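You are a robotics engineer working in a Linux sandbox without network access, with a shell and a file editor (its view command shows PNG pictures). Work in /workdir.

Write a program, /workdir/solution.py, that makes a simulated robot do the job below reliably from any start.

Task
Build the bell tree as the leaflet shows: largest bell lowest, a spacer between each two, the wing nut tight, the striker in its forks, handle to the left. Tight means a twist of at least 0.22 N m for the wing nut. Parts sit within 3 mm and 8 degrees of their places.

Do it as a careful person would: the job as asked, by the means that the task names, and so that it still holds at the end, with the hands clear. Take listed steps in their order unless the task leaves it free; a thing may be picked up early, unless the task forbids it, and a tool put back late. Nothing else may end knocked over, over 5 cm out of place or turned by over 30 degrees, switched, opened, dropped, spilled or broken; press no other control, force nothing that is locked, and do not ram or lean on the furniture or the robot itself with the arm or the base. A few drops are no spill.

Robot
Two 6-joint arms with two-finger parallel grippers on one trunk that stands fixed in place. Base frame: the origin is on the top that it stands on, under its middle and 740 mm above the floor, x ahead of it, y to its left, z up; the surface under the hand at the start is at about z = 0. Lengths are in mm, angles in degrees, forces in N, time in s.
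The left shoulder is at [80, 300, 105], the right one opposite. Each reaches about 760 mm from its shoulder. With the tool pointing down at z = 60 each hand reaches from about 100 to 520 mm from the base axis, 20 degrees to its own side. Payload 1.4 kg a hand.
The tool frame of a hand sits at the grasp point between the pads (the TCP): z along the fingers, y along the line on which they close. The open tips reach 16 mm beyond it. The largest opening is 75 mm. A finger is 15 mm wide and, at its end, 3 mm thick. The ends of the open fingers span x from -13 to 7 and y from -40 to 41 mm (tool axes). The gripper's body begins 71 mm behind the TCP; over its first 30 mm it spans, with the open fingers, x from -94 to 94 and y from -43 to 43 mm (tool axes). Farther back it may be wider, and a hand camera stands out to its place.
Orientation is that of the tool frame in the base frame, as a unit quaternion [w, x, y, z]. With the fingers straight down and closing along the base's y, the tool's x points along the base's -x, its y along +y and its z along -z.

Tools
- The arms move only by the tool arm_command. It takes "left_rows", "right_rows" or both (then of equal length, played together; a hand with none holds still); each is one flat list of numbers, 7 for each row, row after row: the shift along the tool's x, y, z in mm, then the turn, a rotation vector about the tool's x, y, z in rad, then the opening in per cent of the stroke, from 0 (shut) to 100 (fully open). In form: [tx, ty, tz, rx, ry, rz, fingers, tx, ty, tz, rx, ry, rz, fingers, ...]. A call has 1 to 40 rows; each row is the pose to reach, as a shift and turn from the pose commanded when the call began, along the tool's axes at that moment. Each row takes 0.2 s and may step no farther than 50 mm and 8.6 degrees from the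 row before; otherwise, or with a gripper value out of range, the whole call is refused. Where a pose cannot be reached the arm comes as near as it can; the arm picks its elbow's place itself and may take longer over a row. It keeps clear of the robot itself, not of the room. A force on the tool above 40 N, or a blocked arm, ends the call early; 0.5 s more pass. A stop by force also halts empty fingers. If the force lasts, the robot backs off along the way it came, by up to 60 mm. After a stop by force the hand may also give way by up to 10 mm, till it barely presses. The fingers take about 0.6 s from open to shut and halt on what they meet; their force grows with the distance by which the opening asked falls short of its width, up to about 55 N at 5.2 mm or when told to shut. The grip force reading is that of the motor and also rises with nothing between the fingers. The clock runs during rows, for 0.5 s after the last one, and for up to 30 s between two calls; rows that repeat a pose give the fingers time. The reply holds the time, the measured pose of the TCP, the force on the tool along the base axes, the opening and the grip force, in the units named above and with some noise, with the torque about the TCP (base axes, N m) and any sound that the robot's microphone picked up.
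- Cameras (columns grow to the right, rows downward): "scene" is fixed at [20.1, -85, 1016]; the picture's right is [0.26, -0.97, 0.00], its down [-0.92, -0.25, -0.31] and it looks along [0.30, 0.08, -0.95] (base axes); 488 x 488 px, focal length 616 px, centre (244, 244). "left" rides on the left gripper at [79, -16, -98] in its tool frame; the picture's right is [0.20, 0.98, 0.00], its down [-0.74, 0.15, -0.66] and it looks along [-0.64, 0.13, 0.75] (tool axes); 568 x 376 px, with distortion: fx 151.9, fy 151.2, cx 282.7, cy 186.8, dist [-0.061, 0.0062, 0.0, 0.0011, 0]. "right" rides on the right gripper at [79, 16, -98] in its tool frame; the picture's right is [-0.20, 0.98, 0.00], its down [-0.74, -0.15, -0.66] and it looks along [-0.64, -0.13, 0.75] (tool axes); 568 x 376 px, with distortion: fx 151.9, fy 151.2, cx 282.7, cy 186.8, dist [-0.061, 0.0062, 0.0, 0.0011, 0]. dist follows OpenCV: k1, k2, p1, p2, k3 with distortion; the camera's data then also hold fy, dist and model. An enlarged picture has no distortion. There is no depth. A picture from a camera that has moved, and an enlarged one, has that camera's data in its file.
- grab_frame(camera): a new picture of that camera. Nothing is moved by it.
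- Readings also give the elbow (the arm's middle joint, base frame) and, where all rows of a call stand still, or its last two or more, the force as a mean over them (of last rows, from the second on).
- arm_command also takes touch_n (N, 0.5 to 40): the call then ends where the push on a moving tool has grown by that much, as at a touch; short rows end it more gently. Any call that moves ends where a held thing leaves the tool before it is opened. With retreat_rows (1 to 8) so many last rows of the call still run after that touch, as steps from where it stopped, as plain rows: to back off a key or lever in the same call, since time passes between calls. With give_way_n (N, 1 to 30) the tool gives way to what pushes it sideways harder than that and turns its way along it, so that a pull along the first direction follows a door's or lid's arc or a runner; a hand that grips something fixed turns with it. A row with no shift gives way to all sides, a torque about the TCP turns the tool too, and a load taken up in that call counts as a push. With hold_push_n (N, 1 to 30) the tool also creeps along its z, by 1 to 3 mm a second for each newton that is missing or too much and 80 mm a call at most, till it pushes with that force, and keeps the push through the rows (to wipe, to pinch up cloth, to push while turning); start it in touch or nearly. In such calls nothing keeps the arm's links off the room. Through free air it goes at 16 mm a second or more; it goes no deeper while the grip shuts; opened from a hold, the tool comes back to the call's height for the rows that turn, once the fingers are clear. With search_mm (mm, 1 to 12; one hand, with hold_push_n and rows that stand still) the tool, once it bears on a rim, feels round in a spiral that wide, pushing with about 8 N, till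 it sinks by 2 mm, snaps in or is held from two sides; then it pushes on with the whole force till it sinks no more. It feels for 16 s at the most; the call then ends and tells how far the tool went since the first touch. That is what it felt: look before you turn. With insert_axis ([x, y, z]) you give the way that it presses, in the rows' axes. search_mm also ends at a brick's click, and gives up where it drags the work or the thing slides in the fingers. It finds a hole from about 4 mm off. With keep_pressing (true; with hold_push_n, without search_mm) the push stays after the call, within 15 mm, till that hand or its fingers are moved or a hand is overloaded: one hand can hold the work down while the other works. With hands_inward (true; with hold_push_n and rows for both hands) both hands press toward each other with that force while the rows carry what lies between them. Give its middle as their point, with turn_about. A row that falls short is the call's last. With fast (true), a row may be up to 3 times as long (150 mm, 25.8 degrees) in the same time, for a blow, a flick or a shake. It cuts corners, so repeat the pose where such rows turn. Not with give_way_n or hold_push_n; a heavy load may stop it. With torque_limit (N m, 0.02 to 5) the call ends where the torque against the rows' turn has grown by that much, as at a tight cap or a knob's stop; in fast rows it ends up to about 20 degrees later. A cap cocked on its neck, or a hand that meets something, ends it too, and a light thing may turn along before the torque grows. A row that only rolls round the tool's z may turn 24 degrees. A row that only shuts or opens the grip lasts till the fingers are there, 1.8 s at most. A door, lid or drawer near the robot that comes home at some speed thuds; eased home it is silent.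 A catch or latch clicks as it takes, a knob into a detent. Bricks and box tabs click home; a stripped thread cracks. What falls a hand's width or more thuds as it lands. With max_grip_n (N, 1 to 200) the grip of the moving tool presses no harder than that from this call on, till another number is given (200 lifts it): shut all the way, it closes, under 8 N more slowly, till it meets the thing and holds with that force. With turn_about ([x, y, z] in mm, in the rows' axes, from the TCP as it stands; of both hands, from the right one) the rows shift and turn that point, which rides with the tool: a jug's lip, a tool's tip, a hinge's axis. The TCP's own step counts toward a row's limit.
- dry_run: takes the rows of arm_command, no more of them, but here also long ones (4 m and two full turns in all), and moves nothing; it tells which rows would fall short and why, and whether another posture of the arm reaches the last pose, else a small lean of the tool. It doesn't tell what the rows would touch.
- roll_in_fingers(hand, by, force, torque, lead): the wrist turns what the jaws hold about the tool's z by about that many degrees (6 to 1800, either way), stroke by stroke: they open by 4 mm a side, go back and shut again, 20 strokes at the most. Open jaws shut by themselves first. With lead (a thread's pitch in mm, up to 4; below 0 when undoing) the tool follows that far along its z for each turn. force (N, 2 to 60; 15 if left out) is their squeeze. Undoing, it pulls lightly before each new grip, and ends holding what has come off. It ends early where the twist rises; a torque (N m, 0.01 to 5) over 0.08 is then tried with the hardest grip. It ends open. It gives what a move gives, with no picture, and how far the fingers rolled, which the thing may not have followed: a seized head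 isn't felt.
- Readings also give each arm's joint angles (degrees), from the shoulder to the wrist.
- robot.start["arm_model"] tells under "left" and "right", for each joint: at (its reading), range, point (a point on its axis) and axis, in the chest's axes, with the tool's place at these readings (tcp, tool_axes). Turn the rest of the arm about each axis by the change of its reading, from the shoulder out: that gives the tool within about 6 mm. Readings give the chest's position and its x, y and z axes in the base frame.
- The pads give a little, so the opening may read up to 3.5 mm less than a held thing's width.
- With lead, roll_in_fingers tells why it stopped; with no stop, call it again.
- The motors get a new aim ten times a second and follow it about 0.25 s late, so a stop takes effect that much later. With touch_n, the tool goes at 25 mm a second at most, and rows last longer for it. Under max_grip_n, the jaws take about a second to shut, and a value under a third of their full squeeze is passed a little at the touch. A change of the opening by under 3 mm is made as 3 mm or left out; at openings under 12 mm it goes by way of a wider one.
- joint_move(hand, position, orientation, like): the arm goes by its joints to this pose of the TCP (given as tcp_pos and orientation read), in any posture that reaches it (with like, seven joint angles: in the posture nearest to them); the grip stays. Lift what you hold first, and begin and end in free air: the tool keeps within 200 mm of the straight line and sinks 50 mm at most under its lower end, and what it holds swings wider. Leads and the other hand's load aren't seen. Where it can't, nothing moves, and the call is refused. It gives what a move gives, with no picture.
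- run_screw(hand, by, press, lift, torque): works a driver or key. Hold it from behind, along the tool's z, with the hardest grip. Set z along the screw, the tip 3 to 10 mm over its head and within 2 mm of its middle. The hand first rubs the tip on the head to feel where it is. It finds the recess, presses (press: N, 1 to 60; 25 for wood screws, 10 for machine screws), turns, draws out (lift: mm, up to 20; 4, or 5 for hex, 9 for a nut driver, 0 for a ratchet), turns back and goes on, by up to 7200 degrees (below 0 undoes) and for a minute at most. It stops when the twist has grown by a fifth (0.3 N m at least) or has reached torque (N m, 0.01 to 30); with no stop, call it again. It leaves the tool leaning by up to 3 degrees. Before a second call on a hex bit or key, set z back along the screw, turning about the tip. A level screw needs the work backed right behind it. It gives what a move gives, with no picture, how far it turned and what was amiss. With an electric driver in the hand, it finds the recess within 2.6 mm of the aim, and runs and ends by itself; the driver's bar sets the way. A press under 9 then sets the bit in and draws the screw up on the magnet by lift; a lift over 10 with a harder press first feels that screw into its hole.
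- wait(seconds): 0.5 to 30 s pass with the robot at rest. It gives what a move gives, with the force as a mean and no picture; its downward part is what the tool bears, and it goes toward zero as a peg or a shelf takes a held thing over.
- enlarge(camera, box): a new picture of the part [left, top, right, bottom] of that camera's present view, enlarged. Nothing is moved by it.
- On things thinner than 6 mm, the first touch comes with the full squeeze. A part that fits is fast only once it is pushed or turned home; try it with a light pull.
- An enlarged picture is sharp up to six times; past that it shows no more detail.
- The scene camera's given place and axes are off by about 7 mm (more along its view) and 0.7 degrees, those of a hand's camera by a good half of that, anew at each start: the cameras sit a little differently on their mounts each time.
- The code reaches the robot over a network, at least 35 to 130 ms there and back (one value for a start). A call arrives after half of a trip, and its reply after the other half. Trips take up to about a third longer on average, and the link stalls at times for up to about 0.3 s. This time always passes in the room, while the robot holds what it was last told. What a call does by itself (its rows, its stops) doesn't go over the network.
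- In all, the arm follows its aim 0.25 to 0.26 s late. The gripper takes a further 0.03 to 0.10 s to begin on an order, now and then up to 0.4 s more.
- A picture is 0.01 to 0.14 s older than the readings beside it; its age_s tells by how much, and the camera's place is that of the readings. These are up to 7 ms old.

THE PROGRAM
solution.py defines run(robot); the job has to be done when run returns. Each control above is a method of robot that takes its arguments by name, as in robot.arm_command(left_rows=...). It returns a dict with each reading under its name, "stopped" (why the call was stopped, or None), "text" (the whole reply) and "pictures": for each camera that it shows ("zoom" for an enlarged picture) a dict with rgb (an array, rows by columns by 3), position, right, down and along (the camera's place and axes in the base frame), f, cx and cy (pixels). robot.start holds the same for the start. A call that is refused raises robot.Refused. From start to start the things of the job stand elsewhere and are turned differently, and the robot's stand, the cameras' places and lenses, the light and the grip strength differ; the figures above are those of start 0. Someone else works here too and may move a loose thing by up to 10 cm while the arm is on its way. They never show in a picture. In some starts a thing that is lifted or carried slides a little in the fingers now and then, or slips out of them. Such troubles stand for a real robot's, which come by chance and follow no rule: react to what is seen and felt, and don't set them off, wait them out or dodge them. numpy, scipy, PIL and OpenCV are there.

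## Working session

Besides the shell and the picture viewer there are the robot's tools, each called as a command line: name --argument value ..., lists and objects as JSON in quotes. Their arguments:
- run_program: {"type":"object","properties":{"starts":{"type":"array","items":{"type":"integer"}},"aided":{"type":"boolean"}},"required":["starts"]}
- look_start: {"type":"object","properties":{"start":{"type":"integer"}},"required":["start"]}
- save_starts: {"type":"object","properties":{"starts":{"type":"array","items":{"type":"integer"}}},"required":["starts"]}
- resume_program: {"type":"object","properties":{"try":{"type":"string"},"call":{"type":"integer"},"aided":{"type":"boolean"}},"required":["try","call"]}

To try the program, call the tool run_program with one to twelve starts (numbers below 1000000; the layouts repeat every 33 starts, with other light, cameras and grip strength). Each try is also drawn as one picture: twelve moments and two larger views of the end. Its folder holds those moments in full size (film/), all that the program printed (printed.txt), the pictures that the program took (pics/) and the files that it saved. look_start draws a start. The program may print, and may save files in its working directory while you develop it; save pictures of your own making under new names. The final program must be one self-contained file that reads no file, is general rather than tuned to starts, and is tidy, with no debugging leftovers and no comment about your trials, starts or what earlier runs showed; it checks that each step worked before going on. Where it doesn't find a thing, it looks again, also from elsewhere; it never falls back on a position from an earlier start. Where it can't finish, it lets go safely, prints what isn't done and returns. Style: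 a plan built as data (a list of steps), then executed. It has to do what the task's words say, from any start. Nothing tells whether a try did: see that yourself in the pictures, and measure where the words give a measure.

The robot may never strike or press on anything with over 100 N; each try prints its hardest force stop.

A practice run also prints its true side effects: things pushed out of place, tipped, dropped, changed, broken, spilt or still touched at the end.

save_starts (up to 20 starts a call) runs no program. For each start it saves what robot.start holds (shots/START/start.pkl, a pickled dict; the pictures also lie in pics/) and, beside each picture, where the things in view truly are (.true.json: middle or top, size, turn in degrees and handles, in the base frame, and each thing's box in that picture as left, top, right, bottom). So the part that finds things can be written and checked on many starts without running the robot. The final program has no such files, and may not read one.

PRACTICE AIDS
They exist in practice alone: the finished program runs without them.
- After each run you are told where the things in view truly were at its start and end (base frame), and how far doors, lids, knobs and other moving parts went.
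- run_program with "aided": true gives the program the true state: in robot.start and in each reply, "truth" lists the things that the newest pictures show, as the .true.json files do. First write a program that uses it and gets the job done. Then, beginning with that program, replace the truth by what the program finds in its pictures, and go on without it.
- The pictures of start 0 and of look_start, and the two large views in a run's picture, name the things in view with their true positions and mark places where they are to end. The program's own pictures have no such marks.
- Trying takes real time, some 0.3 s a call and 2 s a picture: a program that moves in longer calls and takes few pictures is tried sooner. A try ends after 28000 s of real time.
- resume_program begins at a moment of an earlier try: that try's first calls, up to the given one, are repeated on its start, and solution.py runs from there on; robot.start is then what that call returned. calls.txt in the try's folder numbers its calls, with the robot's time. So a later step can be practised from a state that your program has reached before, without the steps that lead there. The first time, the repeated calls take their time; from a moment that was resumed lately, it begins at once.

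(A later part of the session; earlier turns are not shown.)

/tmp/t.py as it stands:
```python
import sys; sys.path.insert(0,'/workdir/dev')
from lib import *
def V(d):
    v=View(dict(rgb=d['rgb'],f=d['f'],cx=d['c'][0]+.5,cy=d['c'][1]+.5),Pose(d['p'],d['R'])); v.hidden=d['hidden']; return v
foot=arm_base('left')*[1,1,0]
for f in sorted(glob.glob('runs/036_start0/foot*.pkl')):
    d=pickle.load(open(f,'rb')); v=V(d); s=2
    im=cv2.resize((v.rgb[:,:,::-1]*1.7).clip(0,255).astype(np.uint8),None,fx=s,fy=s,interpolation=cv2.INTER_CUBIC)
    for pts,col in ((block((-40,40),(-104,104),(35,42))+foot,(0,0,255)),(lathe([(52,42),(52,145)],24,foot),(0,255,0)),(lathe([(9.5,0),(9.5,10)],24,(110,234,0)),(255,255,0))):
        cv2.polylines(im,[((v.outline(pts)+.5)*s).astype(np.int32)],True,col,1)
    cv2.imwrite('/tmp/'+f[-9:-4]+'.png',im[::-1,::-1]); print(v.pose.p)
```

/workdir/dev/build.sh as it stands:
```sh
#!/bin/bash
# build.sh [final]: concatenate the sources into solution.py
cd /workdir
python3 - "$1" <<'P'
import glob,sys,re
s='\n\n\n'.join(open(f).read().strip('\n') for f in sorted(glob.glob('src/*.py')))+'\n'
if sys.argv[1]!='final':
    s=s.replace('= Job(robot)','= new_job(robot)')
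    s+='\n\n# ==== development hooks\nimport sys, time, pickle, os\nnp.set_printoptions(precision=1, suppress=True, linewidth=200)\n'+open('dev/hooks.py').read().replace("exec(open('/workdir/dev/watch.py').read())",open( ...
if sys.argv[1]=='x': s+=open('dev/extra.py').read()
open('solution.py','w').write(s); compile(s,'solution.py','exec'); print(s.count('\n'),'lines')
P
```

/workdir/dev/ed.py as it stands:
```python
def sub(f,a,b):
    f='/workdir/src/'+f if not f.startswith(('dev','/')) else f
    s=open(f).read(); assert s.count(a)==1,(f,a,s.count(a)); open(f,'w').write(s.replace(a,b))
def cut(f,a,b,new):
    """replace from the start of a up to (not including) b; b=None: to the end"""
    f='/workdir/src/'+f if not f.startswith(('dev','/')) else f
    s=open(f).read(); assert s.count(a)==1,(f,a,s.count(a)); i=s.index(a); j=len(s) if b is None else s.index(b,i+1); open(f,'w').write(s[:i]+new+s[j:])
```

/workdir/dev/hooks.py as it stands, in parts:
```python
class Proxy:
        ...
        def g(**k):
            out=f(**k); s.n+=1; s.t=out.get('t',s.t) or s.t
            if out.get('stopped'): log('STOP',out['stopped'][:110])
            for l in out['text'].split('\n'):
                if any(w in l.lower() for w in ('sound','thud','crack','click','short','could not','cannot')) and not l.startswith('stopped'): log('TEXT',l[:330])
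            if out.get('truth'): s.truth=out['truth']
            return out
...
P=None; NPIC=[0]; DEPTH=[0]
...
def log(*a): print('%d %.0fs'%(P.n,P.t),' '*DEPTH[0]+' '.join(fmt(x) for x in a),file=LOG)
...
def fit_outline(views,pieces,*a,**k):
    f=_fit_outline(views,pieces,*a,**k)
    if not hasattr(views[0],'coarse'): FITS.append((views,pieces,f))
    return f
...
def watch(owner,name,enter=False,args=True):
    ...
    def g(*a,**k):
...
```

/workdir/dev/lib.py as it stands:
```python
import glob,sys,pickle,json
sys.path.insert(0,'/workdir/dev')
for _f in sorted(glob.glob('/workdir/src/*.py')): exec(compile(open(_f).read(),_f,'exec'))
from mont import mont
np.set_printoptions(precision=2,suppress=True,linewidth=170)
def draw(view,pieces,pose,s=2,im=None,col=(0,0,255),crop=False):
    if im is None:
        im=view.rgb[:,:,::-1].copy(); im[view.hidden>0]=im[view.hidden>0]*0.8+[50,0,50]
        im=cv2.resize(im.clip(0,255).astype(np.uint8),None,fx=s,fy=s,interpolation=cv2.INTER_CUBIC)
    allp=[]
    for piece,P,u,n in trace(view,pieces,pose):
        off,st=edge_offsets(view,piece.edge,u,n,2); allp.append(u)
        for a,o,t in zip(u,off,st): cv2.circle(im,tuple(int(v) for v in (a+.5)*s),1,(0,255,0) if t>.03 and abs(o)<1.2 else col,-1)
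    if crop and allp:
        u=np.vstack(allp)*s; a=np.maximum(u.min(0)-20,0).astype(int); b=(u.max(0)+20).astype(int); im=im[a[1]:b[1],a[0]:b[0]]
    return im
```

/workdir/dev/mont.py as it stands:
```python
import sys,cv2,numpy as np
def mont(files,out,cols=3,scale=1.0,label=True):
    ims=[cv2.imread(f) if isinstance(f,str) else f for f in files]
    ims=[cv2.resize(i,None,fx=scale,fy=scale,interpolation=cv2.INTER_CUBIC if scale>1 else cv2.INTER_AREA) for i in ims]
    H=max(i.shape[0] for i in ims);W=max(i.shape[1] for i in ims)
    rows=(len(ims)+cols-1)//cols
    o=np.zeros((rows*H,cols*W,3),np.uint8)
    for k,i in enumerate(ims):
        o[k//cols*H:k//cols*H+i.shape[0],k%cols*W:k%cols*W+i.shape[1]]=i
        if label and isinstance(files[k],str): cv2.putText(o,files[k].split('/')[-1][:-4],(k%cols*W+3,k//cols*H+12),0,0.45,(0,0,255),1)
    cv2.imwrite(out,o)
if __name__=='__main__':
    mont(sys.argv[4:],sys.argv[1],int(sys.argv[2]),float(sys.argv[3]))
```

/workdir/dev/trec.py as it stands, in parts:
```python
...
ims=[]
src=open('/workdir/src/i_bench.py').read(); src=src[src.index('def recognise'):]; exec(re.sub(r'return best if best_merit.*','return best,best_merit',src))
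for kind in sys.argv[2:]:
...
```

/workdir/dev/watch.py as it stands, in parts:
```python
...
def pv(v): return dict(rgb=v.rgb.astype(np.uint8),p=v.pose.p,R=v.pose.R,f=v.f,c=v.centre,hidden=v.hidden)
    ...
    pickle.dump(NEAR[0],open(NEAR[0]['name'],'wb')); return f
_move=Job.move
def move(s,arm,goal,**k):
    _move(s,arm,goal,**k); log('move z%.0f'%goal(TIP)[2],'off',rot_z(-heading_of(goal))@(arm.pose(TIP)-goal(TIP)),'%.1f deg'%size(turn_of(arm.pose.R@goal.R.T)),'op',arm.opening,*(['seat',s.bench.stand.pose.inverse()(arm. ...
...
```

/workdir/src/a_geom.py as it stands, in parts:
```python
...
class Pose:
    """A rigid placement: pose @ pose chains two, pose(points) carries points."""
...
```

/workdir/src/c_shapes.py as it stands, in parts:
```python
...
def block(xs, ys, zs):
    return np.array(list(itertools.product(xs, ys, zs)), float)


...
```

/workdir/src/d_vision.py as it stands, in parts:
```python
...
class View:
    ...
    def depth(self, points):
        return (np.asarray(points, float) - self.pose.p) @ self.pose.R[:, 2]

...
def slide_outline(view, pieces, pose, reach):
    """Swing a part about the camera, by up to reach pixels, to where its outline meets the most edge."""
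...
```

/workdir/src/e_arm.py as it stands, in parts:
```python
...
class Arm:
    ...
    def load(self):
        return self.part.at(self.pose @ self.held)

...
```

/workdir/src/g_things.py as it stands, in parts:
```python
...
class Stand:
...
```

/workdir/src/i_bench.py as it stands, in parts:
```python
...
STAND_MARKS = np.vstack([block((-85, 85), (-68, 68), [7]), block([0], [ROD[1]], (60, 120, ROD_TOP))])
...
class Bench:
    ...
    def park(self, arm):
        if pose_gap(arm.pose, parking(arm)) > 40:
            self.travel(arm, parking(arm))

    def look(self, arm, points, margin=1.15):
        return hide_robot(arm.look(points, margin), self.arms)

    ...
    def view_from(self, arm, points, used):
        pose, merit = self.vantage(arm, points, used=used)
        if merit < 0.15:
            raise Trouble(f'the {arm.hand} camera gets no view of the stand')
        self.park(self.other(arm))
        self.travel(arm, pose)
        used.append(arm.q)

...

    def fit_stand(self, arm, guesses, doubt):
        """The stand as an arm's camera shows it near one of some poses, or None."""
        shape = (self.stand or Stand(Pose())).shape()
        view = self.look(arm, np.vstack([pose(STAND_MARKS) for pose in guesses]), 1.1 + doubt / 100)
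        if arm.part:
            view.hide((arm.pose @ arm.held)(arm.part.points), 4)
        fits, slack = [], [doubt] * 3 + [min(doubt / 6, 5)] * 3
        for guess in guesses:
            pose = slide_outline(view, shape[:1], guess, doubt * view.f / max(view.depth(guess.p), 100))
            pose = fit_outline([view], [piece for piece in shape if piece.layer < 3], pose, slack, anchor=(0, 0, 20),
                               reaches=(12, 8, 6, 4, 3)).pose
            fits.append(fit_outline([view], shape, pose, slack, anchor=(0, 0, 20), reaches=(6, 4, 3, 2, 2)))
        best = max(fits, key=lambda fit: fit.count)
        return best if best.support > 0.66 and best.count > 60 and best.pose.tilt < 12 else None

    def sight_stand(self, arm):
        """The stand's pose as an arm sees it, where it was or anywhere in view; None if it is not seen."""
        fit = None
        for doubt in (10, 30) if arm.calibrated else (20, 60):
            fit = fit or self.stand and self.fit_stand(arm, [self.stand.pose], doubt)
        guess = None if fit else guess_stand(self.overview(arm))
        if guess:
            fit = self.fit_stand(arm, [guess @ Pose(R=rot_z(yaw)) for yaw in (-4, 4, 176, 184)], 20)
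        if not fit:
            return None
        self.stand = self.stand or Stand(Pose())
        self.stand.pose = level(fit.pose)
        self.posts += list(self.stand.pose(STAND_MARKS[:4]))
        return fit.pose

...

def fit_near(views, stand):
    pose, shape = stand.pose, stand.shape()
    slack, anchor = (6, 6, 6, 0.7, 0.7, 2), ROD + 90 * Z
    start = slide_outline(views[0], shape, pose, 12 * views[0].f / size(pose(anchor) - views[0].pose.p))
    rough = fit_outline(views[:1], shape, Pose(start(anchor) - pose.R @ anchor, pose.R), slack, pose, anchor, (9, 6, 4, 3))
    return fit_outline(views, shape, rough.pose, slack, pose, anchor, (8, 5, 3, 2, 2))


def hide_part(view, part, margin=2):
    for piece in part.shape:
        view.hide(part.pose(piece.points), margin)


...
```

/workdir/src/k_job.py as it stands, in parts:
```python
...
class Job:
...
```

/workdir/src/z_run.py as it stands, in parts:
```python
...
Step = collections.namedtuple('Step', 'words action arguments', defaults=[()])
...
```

View /tmp/m.png

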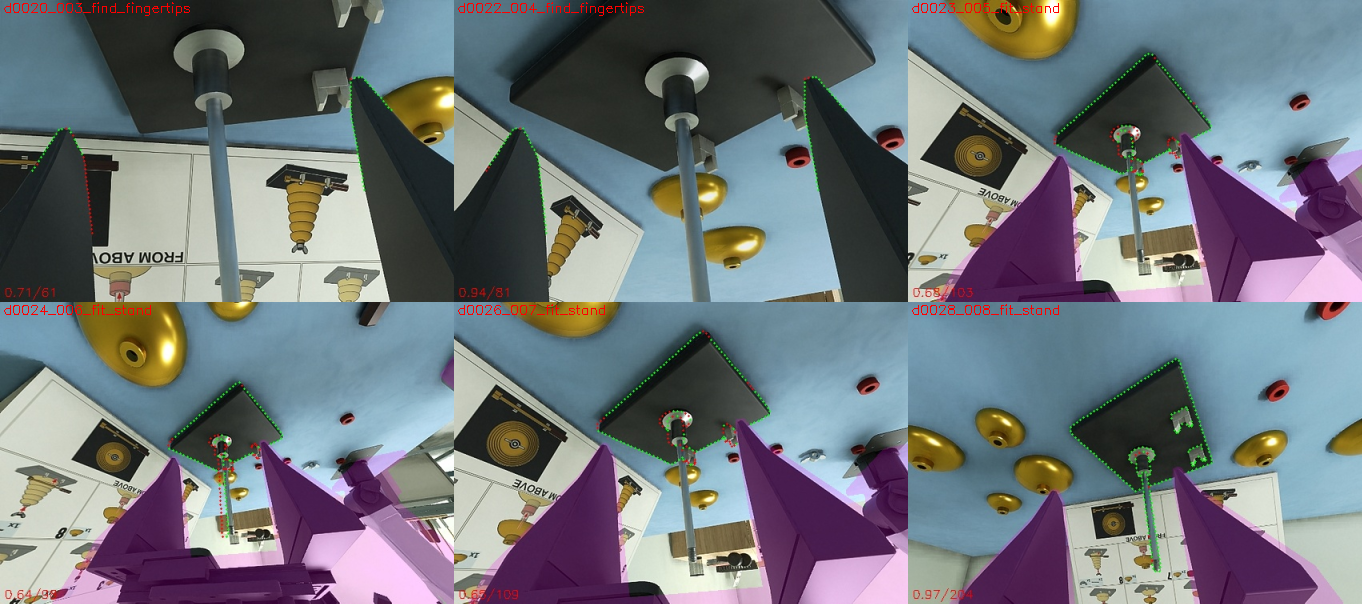

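```bash
cd /workdir && ls runs/036_start0/pics | sed -n '1,16p' | tr '\n' ' '; cat runs/036_start0/pics/$(ls runs/036_start0/pics | grep json | sed -n 8p) | head -c 700; echo; sed -n 10,30p runs/036_start0/calls.txt | tr '\n' ';'; cat dev/rec.py | head -30; grep -c fit_stand runs/02[2-6]_*/log.txt | tr '\n' ' '
```

```text
000_left.json 000_left.png 000_right.json 000_right.png 000_scene.json 000_scene.png 011_zoom.json 011_zoom.png 012_zoom.json 012_zoom.png 013_zoom.json 013_zoom.png 015_zoom.json 015_zoom.png 016_zoom.json 016_zoom.png {"position": [132.8, 237.8, 313.8], "right": [0.3376, 0.9359, -0.1001], "down": [0.3539, -0.0277, 0.9348], "along": [0.8723, -0.3511, -0.3406], "f": 465.2, "cx": 441.0, "cy": 356.5, "age_s": 0.117}
10 12.2 s enlarge;11 12.3 s enlarge;12 15.1 s arm_command;13 15.2 s enlarge;14 15.5 s enlarge;15 18.3 s arm_command;16 20.5 s arm_command;17 20.6 s enlarge;18 20.8 s enlarge;19 24.0 s arm_command;20 24.1 s enlarge;21 27.8 s arm_command;22 27.8 s enlarge;23 28.0 s enlarge;24 28.4 s enlarge;25 28.7 s enlarge;26 29.1 s enlarge;27 34.0 s arm_command;28 34.1 s enlarge;29 38.2 s arm_command;30 38.2 s enlarge;from lib import *
def uv(d):
    v=View({'rgb':d['rgb'],'f':d['f'],'cx':d['c'][0]+.5,'cy':d['c'][1]+.5},Pose(d['p'],d['R'])); v.hidden=d['hidden']; return v
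def up(t): return Part(t[0],Pose(t[2],t[3]),t[1])
def things(k):
    th={}
    for c in ('scene','left','right'):
        for t in json.load(open(f'/workdir/shots/{k%33}/pics/000_{c}.true.json'))['things']: th[(t['name'],tuple(t['centre']))]=t
    return list(th.values())
def recs(run,kind):
    for f in sorted(glob.glob(f'/workdir/runs/{run}_start*/rec*.pkl')):
        d=pickle.load(open(f,'rb'))
        if d['guesses'][0][0]!=kind: continue
        k=int(f.split('start')[1].split('/')[0]); g=[up(t) for t in d['guesses']]; m=g[0].pose(g[0].middle)
        t=min(things(k),key=lambda t:size(np.array(t['centre'][:2])-m[:2])+(0 if kind in t['name'] and 'stand' not in t['name'] else 30))
        yield '%d/%s'%(k,f[-7:-4]),uv(d['view']),g,d['reach'],t,(kind in t['name'] and size(np.array(t['centre'][:2])-m[:2])<70)
runs/023_start6/log.txt:56 runs/024_start10/log.txt:11 runs/024_start14/log.txt:12 runs/024_start6/log.txt:11 runs/024_start9/log.txt:11 runs/025_start9/log.txt:0 runs/026_start14/log.txt:12 runs/026_start9/log.txt:11 
```

```bash
cd /workdir && python3 - <<'E'
import sys; sys.path.insert(0,'dev')
from ed import *
cut('i_bench.py',"    def fit_stand(self","    def sight_stand",'''    def fit_stand(self, arm, guesses, doubt):
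        """The stand as an arm's camera shows it near one of some poses, or None."""
        view = self.look(arm, np.vstack([pose(STAND_MARKS) for pose in guesses]), 1.1 + doubt / 100)
        if arm.part:
            hide_part(view, arm.load(), 4)
        best = fit_far(view, self.stand or Stand(Pose()), guesses, doubt)
        return best if best.support > 0.66 and best.count > 60 and best.pose.tilt < 12 else None

''')
sub('i_bench.py',"def fit_near(views, stand):",'''def fit_far(view, stand, guesses, doubt):
    shape, fits, slack = stand.shape(), [], [doubt] * 3 + [min(doubt / 6, 5)] * 3
    for guess in guesses:
        pose = slide_outline(view, shape[:1], guess, doubt * view.f / max(view.depth(guess.p), 100))
        pose = fit_outline([view], [piece for piece in shape if piece.layer < 3], pose, slack, anchor=(0, 0, 20),
                           reaches=(12, 8, 6, 4, 3)).pose
        fits.append(fit_outline([view], shape, pose, slack, anchor=(0, 0, 20), reaches=(6, 4, 3, 2, 2)))
    return max(fits, key=lambda fit: fit.count)


def fit_near(views, stand):''')
sub('dev/watch.py',"_move=Job.move\n","""_fit_far=fit_far
def fit_far(view,stand,guesses,doubt):
    f=_fit_far(view,stand,guesses,doubt)
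    pickle.dump(dict(view=pv(view),stack=[(p.kind,p.width) for p in stand.stack],guesses=[(g.p,g.R) for g in guesses],doubt=doubt,out=(f.pose.p,f.pose.R),support=f.support),open('far%04d.pkl'%P.n,'wb')); return f
_adjust=adjust
def adjust(sightings):
    r=_adjust(sightings); log('adjust',len(sightings),'misfit %.1f'%r[2],r[1]); return r
_move=Job.move
""")
E
cat > dev/extra.py <<'E'
def make_plan(job):
    b=job.bench
    def foot():
        L,R=b.arms
        pts=block((20,110),(200,400),(0,50,150)); used=[]
        for k in range(3):
            b.view_from(R,pts,used)
            v=R.look(pts,1.05); pickle.dump(dict(pv(v),q=L.q),open('foot%d.pkl'%k,'wb'))
        b.park(R)
    return [Step('raise the hands', b.raise_hands),Step('find the stand', b.find_stand),Step('cal', b.calibrate_arms),Step('foot',foot)]
E
dev/build.sh x
```

```text
2406 lines
```

run_program --starts '[0,13,20,5,26,31]'

```text
start 0: the program ran to its end; ended at 86 s after 52 calls; force stops 0; side effects: none; picture: runs/037_start0/film.png
truly, at the start (base frame, mm): bell tree stand middle [368.0, 7.0, 89.0], turned -159.0 degrees; cup bell middle [400.0, -170.0, 18.0], turned -91.0 degrees; spacer middle [152.0, 54.0, 5.0], turned -121.0 degrees; cup bell middle [427.0, 324.0, 17.0], turned -125.0 degrees; spacer middle [251.0, 159.0, 5.0], turned -77.0 degrees; cup bell middle [307.0, -288.0, 16.0], turned -7.0 degrees; spacer middle [323.0, 151.0, 5.0], turned 88.0 degrees; cup bell middle [426.0, 174.0, 15.0], turned 132.0 degrees; spacer middle [288.0, 333.0, 5.0], turned -54.0 degrees; cup bell middle [459.0, -291.0, 14.0], turned -70.0 degrees; spacer middle [110.0, 234.0, 5.0], turned -125.0 degrees; cup bell middle [299.0, -172.0, 13.0], turned -81.0 degrees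; striker middle [160.0, -180.0, 7.0], turned -106.0 degrees; wing nut middle [186.0, 219.0, 9.0], turned 178.0 degrees; leaflet middle [598.0, 23.0, 133.0], turned -89.0 degrees
truly, at the end (base frame, mm): bell tree stand middle [368.0, 7.0, 89.0], turned -159.0 degrees; cup bell middle [400.0, -170.0, 18.0], turned -91.0 degrees; spacer middle [152.0, 54.0, 5.0], turned -121.0 degrees; cup bell middle [427.0, 324.0, 17.0], turned -125.0 degrees; spacer middle [251.0, 159.0, 5.0], turned -77.0 degrees; cup bell middle [307.0, -288.0, 16.0], turned -7.0 degrees; spacer middle [323.0, 151.0, 5.0], turned 88.0 degrees; cup bell middle [426.0, 174.0, 15.0], turned 132.0 degrees; spacer middle [288.0, 333.0, 5.0], turned -54.0 degrees; cup bell middle [459.0, -291.0, 14.0], turned -70.0 degrees; spacer middle [110.0, 234.0, 5.0], turned -125.0 degrees; cup bell middle [299.0, -172.0, 13.0], turned -81.0 degrees; striker middle [160.0, -180.0, 7.0], turned -106.0 degrees; wing nut middle [186.0, 219.0, 9.0], turned 178.0 degrees
The bell tree is built.

start 13: the program ran to its end; ended at 86 s after 46 calls; force stops 0; side effects: none; picture: runs/037_start13/film.png
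truly, at the start (base frame, mm): bell tree stand middle [305.0, 23.0, 89.0], turned -11.0 degrees; cup bell middle [436.0, -148.0, 18.0], turned -78.0 degrees; spacer middle [126.0, 117.0, 5.0], turned 78.0 degrees; cup bell middle [334.0, 386.0, 17.0], turned -92.0 degrees; spacer middle [233.0, 180.0, 5.0], turned -93.0 degrees; cup bell middle [306.0, -289.0, 16.0], turned -91.0 degrees; spacer middle [356.0, 273.0, 5.0], turned -113.0 degrees; cup bell middle [316.0, 191.0, 15.0], turned -72.0 degrees; spacer middle [132.0, 277.0, 5.0], turned -114.0 degrees; cup bell middle [415.0, -271.0, 14.0], turned -88.0 degrees; spacer middle [258.0, 311.0, 5.0], turned -71.0 degrees; cup bell middle [301.0, -131.0, 13.0], turned -84.0 degrees; striker middle [205.0, -186.0, 7.0], turned -73.0 degrees; wing nut middle [416.0, 168.0, 11.0], turned -121.0 degrees; leaflet middle [613.0, 109.0, 133.0], turned -88.0 degrees
truly, at the end (base frame, mm): bell tree stand middle [305.0, 23.0, 89.0], turned -11.0 degrees; cup bell middle [436.0, -148.0, 18.0], turned -78.0 degrees; spacer middle [126.0, 117.0, 5.0], turned 78.0 degrees; cup bell middle [334.0, 386.0, 17.0], turned -92.0 degrees; spacer middle [233.0, 180.0, 5.0], turned -93.0 degrees; cup bell middle [306.0, -289.0, 16.0], turned -91.0 degrees; spacer middle [356.0, 273.0, 5.0], turned -113.0 degrees; cup bell middle [316.0, 191.0, 15.0], turned -72.0 degrees; spacer middle [132.0, 277.0, 5.0], turned -114.0 degrees; cup bell middle [415.0, -271.0, 14.0], turned -88.0 degrees; spacer middle [258.0, 311.0, 5.0], turned -71.0 degrees; cup bell middle [301.0, -131.0, 13.0], turned -84.0 degrees; striker middle [205.0, -186.0, 7.0], turned -73.0 degrees; wing nut middle [416.0, 168.0, 11.0], turned -121.0 degrees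; leaflet middle [613.0, 109.0, 133.0], turned -88.0 degrees
The bell tree is built.

start 20: the program ran to its end; ended at 79 s after 46 calls; force stops 0; side effects: none; picture: runs/037_start20/film.png
truly, at the start (base frame, mm): bell tree stand middle [335.0, 109.0, 89.0], turned 85.0 degrees; cup bell middle [399.0, -74.0, 18.0], turned -82.0 degrees; cup bell middle [383.0, 412.0, 17.0], turned -77.0 degrees; spacer middle [288.0, 260.0, 5.0], turned -116.0 degrees; cup bell middle [305.0, -190.0, 16.0], turned -90.0 degrees; spacer middle [291.0, 389.0, 5.0], turned -60.0 degrees; cup bell middle [411.0, 301.0, 15.0], turned -3.0 degrees; spacer middle [143.0, 290.0, 5.0], turned -83.0 degrees; cup bell middle [481.0, -209.0, 14.0], turned 24.0 degrees; spacer middle [108.0, 362.0, 5.0], turned -60.0 degrees; cup bell middle [165.0, -62.0, 13.0], turned -89.0 degrees; striker middle [234.0, -128.0, 7.0], turned -90.0 degrees; wing nut middle [315.0, 317.0, 11.0], turned -125.0 degrees; leaflet middle [612.0, 143.0, 133.0], turned -95.0 degrees
truly, at the end (base frame, mm): bell tree stand middle [335.0, 109.0, 89.0], turned 85.0 degrees; cup bell middle [399.0, -74.0, 18.0], turned -82.0 degrees; spacer middle [212.0, 128.0, 5.0], turned -120.0 degrees; cup bell middle [383.0, 412.0, 17.0], turned -77.0 degrees; spacer middle [288.0, 260.0, 5.0], turned -116.0 degrees; cup bell middle [305.0, -190.0, 16.0], turned -90.0 degrees; spacer middle [291.0, 389.0, 5.0], turned -60.0 degrees; cup bell middle [411.0, 301.0, 15.0], turned -3.0 degrees; spacer middle [143.0, 290.0, 5.0], turned -83.0 degrees; cup bell middle [481.0, -209.0, 14.0], turned 24.0 degrees; spacer middle [108.0, 362.0, 5.0], turned -60.0 degrees; wing nut middle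 [315.0, 317.0, 11.0], turned -125.0 degrees; leaflet middle [612.0, 143.0, 133.0], turned -95.0 degrees
The bell tree is built.

start 5: the program ran to its end; ended at 77 s after 48 calls; force stops 0; side effects: none; picture: runs/037_start5/film.png
truly, at the start (base frame, mm): bell tree stand middle [417.0, -190.0, 89.0], turned 38.0 degrees; cup bell middle [659.0, -252.0, 18.0], turned -62.0 degrees; spacer middle [233.0, -187.0, 5.0], turned -125.0 degrees; cup bell middle [210.0, 68.0, 17.0], turned -20.0 degrees; spacer middle [265.0, -124.0, 5.0], turned -41.0 degrees; cup bell middle [627.0, -400.0, 16.0], turned -49.0 degrees; spacer middle [265.0, -218.0, 5.0], turned -135.0 degrees; cup bell middle [336.0, 0.0, 15.0], turned -41.0 degrees; spacer middle [281.0, -59.0, 5.0], turned -31.0 degrees; cup bell middle [766.0, -311.0, 14.0], turned -46.0 degrees; spacer middle [65.0, -108.0, 5.0], turned -34.0 degrees; cup bell middle [544.0, -296.0, 13.0], turned -150.0 degrees; striker middle [571.0, -459.0, 7.0], turned -52.0 degrees; wing nut middle [326.0, -106.0, 11.0], turned -37.0 degrees; leaflet middle [674.0, 27.0, 133.0], turned -37.0 degrees
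truly, at the end (base frame, mm): bell tree stand middle [417.0, -190.0, 89.0], turned 38.0 degrees; cup bell middle [659.0, -252.0, 18.0], turned -62.0 degrees; spacer middle [233.0, -187.0, 5.0], turned -125.0 degrees; cup bell middle [210.0, 68.0, 17.0], turned -20.0 degrees; spacer middle [265.0, -124.0, 5.0], turned -41.0 degrees; cup bell middle [627.0, -400.0, 16.0], turned -49.0 degrees; spacer middle [265.0, -218.0, 5.0], turned -135.0 degrees; cup bell middle [336.0, 0.0, 15.0], turned -41.0 degrees; spacer middle [281.0, -59.0, 5.0], turned -31.0 degrees; cup bell middle [766.0, -311.0, 14.0], turned -46.0 degrees; spacer middle [65.0, -108.0, 5.0], turned -34.0 degrees; cup bell middle [544.0, -296.0, 13.0], turned -150.0 degrees; striker middle [571.0, -459.0, 7.0], turned -52.0 degrees; wing nut middle [326.0, -106.0, 11.0], turned -37.0 degrees
The bell tree is built.

start 26: the program ran to its end; ended at 78 s after 45 calls; force stops 0; side effects: none; picture: runs/037_start26/film.png
truly, at the start (base frame, mm): bell tree stand middle [410.0, -224.0, 89.0], turned 38.0 degrees; cup bell middle [669.0, -231.0, 18.0], turned -44.0 degrees; spacer middle [317.0, -117.0, 5.0], turned -49.0 degrees; cup bell middle [283.0, 69.0, 17.0], turned -21.0 degrees; spacer middle [304.0, -167.0, 5.0], turned 64.0 degrees; cup bell middle [654.0, -431.0, 16.0], turned -46.0 degrees; spacer middle [143.0, -179.0, 5.0], turned -13.0 degrees; cup bell middle [388.0, -42.0, 15.0], turned 71.0 degrees; spacer middle [231.0, -42.0, 5.0], turned -49.0 degrees; cup bell middle [761.0, -294.0, 14.0], turned -28.0 degrees; spacer middle [86.0, -151.0, 5.0], turned -68.0 degrees; cup bell middle [587.0, -304.0, 13.0], turned -62.0 degrees; striker middle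 [456.0, -477.0, 7.0], turned -66.0 degrees; wing nut middle [241.0, -181.0, 11.0], turned -27.0 degrees; leaflet middle [647.0, 44.0, 133.0], turned -49.0 degrees
truly, at the end (base frame, mm): bell tree stand middle [410.0, -224.0, 89.0], turned 38.0 degrees; cup bell middle [669.0, -231.0, 18.0], turned -44.0 degrees; spacer middle [317.0, -117.0, 5.0], turned -49.0 degrees; cup bell middle [283.0, 69.0, 17.0], turned -21.0 degrees; spacer middle [304.0, -167.0, 5.0], turned 64.0 degrees; cup bell middle [654.0, -431.0, 16.0], turned -46.0 degrees; spacer middle [143.0, -179.0, 5.0], turned -13.0 degrees; cup bell middle [388.0, -42.0, 15.0], turned 71.0 degrees; spacer middle [231.0, -42.0, 5.0], turned -49.0 degrees; cup bell middle [761.0, -294.0, 14.0], turned -28.0 degrees; spacer middle [86.0, -151.0, 5.0], turned -68.0 degrees; cup bell middle [587.0, -304.0, 13.0], turned -62.0 degrees; striker middle [456.0, -477.0, 7.0], turned -66.0 degrees; wing nut middle [241.0, -181.0, 11.0], turned -27.0 degrees
The bell tree is built.

start 31: the program ran to its end; ended at 80 s after 51 calls; force stops 0; side effects: none; picture: runs/037_start31/film.png
truly, at the start (base frame, mm): bell tree stand middle [419.0, -249.0, 89.0], turned -61.0 degrees; cup bell middle [666.0, -256.0, 18.0], turned -40.0 degrees; spacer middle [278.0, -306.0, 5.0], turned 158.0 degrees; cup bell middle [285.0, 123.0, 17.0], turned -39.0 degrees; spacer middle [313.0, -128.0, 5.0], turned 84.0 degrees; cup bell middle [647.0, -425.0, 16.0], turned -55.0 degrees; spacer middle [267.0, -40.0, 5.0], turned -74.0 degrees; cup bell middle [370.0, -26.0, 15.0], turned -50.0 degrees; spacer middle [104.0, -140.0, 5.0], turned -37.0 degrees; cup bell middle [778.0, -324.0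, 14.0], turned -33.0 degrees; spacer middle [226.0, 46.0, 5.0], turned -12.0 degrees; cup bell middle [555.0, -326.0, 13.0], turned -40.0 degrees; striker middle [366.0, -425.0, 7.0], turned -70.0 degrees; wing nut middle [246.0, -202.0, 9.0], turned 30.0 degrees; leaflet middle [706.0, 3.0, 133.0], turned -51.0 degrees
truly, at the end (base frame, mm): bell tree stand middle [419.0, -249.0, 89.0], turned -61.0 degrees; cup bell middle [666.0, -256.0, 18.0], turned -40.0 degrees; spacer middle [278.0, -306.0, 5.0], turned 158.0 degrees; cup bell middle [285.0, 123.0, 17.0], turned -39.0 degrees; spacer middle [313.0, -128.0, 5.0], turned 84.0 degrees; cup bell middle [647.0, -425.0, 16.0], turned -55.0 degrees; spacer middle [267.0, -40.0, 5.0], turned -74.0 degrees; cup bell middle [370.0, -26.0, 15.0], turned -50.0 degrees; spacer middle [104.0, -140.0, 5.0], turned -37.0 degrees; cup bell middle [778.0, -324.0, 14.0], turned -33.0 degrees; spacer middle [226.0, 46.0, 5.0], turned -12.0 degrees; cup bell middle [555.0, -326.0, 13.0], turned -40.0 degrees; striker middle [366.0, -425.0, 7.0], turned -70.0 degrees; wing nut middle [246.0, -202.0, 9.0], turned 30.0 degrees
The bell tree is built.
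```

```bash
cd /workdir; for d in runs/037_*; do echo $d $(grep "fit_stand\|adjust\|fingertips\|> calib" $d/log.txt | awk '/fit_stand/{printf "%s%s ", ($5=="None"?"x":""),$NF} /adjust/{printf "(%s:%s) ",$4,$6} /fingertips/{printf "T%s ",$NF} /calib/{printf "| "}'); done; sed -i 's/036_start0/037_start0/; s/^foot=arm_base.*/foot=arm_base("left")*[1,1,0]/' /tmp/t.py; python3 /tmp/t.py; python3 dev/mont.py /tmp/m.png 2 0.8 /tmp/foot*.png
```

```text
runs/037_start0 x0.65/158 0.85/173 | T0.74/64 T0.94/81 x0.68/103 0.67/103 (1:0.3) 0.97/226 (2:1.6) 0.95/202 (3:3.0) 0.97/199 (4:2.8) 0.94/238 (5:4.3) | T0.84/65 0.81/164 (1:0.1) 0.89/219 (2:0.5) 0.92/197 (3:0.5) 0.81/190 (4:1.6) 0.95/164 (5:2.3) (10:4.3)
runs/037_start13 0.96/244 | T0.90/72 0.85/192 (1:0.2) 0.95/214 (2:2.0) 0.83/186 (3:2.0) 0.91/207 (4:2.2) 0.76/197 (5:2.5) | T0.89/72 0.95/204 (1:0.1) 0.98/239 (2:0.2) 0.95/218 (3:0.7) 0.92/202 (4:0.8) 0.95/281 (5:0.9) (10:2.5)
runs/037_start20 0.94/220 | T0.94/75 0.90/240 (1:0.1) 0.84/201 (2:1.1) 0.81/171 (3:2.1) 0.83/173 (4:2.5) 0.82/199 (5:3.4) | T0.97/73 0.95/207 (1:0.0) 0.97/225 (2:0.4) 0.81/187 (3:0.9) 0.88/222 (4:2.1) 0.95/239 (5:2.2) (10:3.4)
runs/037_start26 0.89/207 | T0.97/75 0.92/235 (1:0.2) 0.95/245 (2:1.0) 0.97/221 (3:1.9) 0.94/220 (4:1.8) 0.70/161 (5:2.7) | T0.84/65 0.94/218 (1:0.1) 0.96/221 (2:0.6) 0.91/234 (3:1.2) 0.96/205 (4:1.2) 0.94/169 (5:1.9) (10:2.7)
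runs/037_start31 0.92/206 | T0.91/69 0.94/223 (1:0.2) 0.98/200 (2:0.7) 0.91/214 (3:1.0) x0.67/137 x0.66/103 0.87/220 (4:1.7) 0.91/229 (5:1.7) | T0.84/63 0.96/172 (1:0.1) 0.85/181 (2:0.8) 0.91/234 (3:1.3) 0.90/193 (4:1.2) 0.81/175 (5:1.6) (10:1.7)
runs/037_start5 0.88/216 | T0.98/79 0.91/235 (1:0.2) 0.86/191 (2:0.9) 0.93/206 (3:1.6) x0.68/125 x0.66/111 0.91/204 (4:2.2) 0.89/200 (5:2.1) | T0.99/78 0.92/208 (1:0.1) 0.98/237 (2:0.6) 0.95/213 (3:0.7) 0.97/210 (4:0.6) 0.95/227 (5:1.5) (10:2.0)
[188.69  46.19 223.01]
[131.43  75.86 200.54]
[155.99  -5.38 197.7 ]
```

View /tmp/m.png

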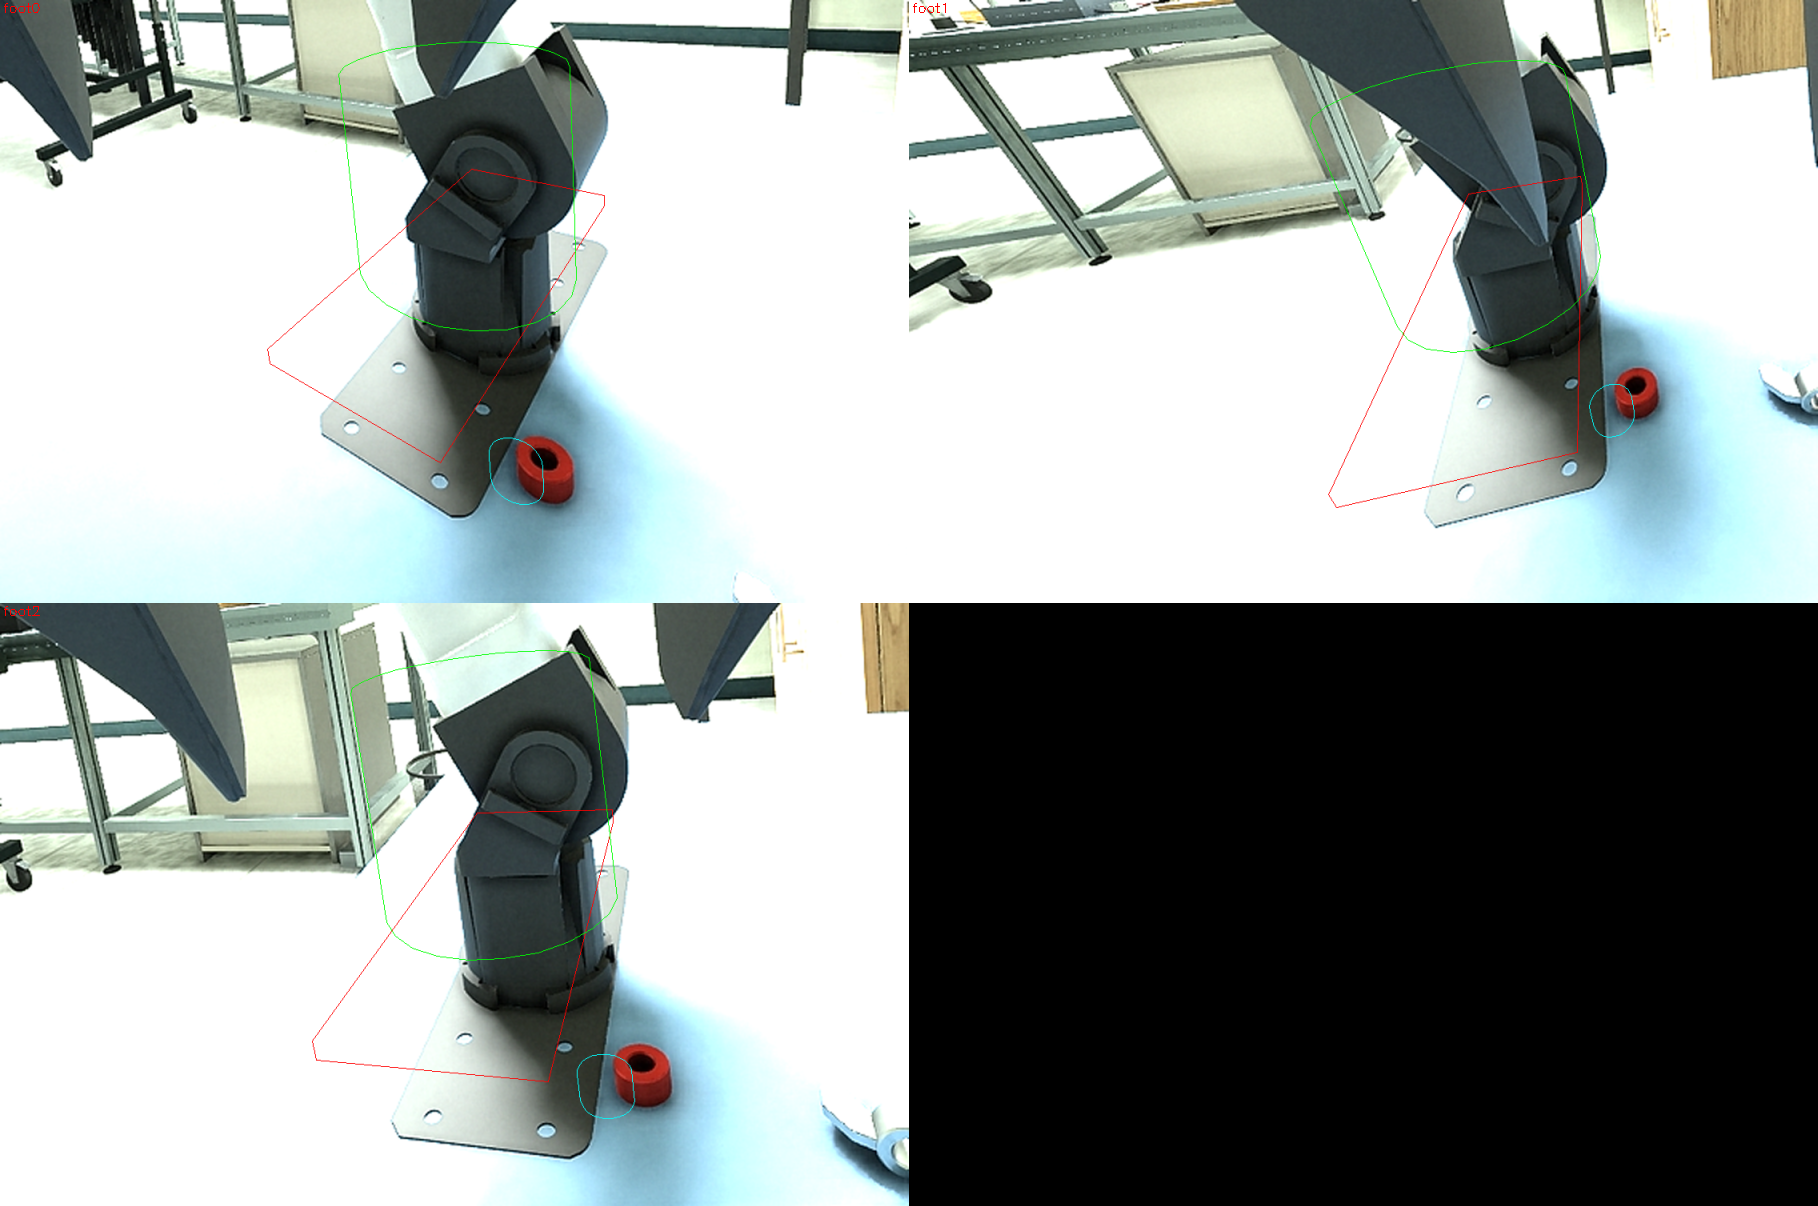

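```bash
cd /workdir && wc -l src/*.py && ls dev runs | head -100
```

```text
   113 src/a_geom.py
    52 src/b_kin.py
   131 src/c_shapes.py
   215 src/d_vision.py
   249 src/e_arm.py
   142 src/f_plan.py
   110 src/g_things.py
   157 src/h_find.py
   395 src/i_bench.py
   233 src/j_ways.py
   376 src/k_job.py
    44 src/z_run.py
  2217 total
dev:
__pycache__
ba.pkl
ba.py
base.py
build.sh
cal.pkl
cal.py
dims.py
dims2.py
ed.py
errfit.py
exp.py
extra.py
fitkin.py
hooks.py
kin.py
lib.py
m.png
mont.py
ov.py
p.sh
reach.py
rec.py
res.sh
resume.txt
state0.pkl
state0b.pkl
state6.pkl
state6b.pkl
state6c.pkl
survey.py
sv0.png
sv1.png
sv2.png
t1.py
tipfit.py
tnear.py
tplan.out
tplan.py
trec.py
v9.py
watch.py
x_servo.py

runs:
002_start1
004_start0
005_start2
006_start0
007_start0
008_start0
009_start0
010_start0
011_start0
012_start0
013_start0
014_start0
015_start6
016_start6
017_start6
018_start6
019_start6
020_start0
020_start1
020_start13
020_start18
020_start20
020_start27
020_start28
020_start3
020_start30
020_start31
020_start32
020_start4
021_start0
021_start3
022_start0
022_start1
022_start13
022_start18
022_start21
022_start25
022_start27
022_start28
022_start3
022_start30
022_start31
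022_start4
023_start6
024_start10
024_start14
024_start6
024_start9
025_start9
026_start14
026_start9
027_start14
028_start14
029_start14
```

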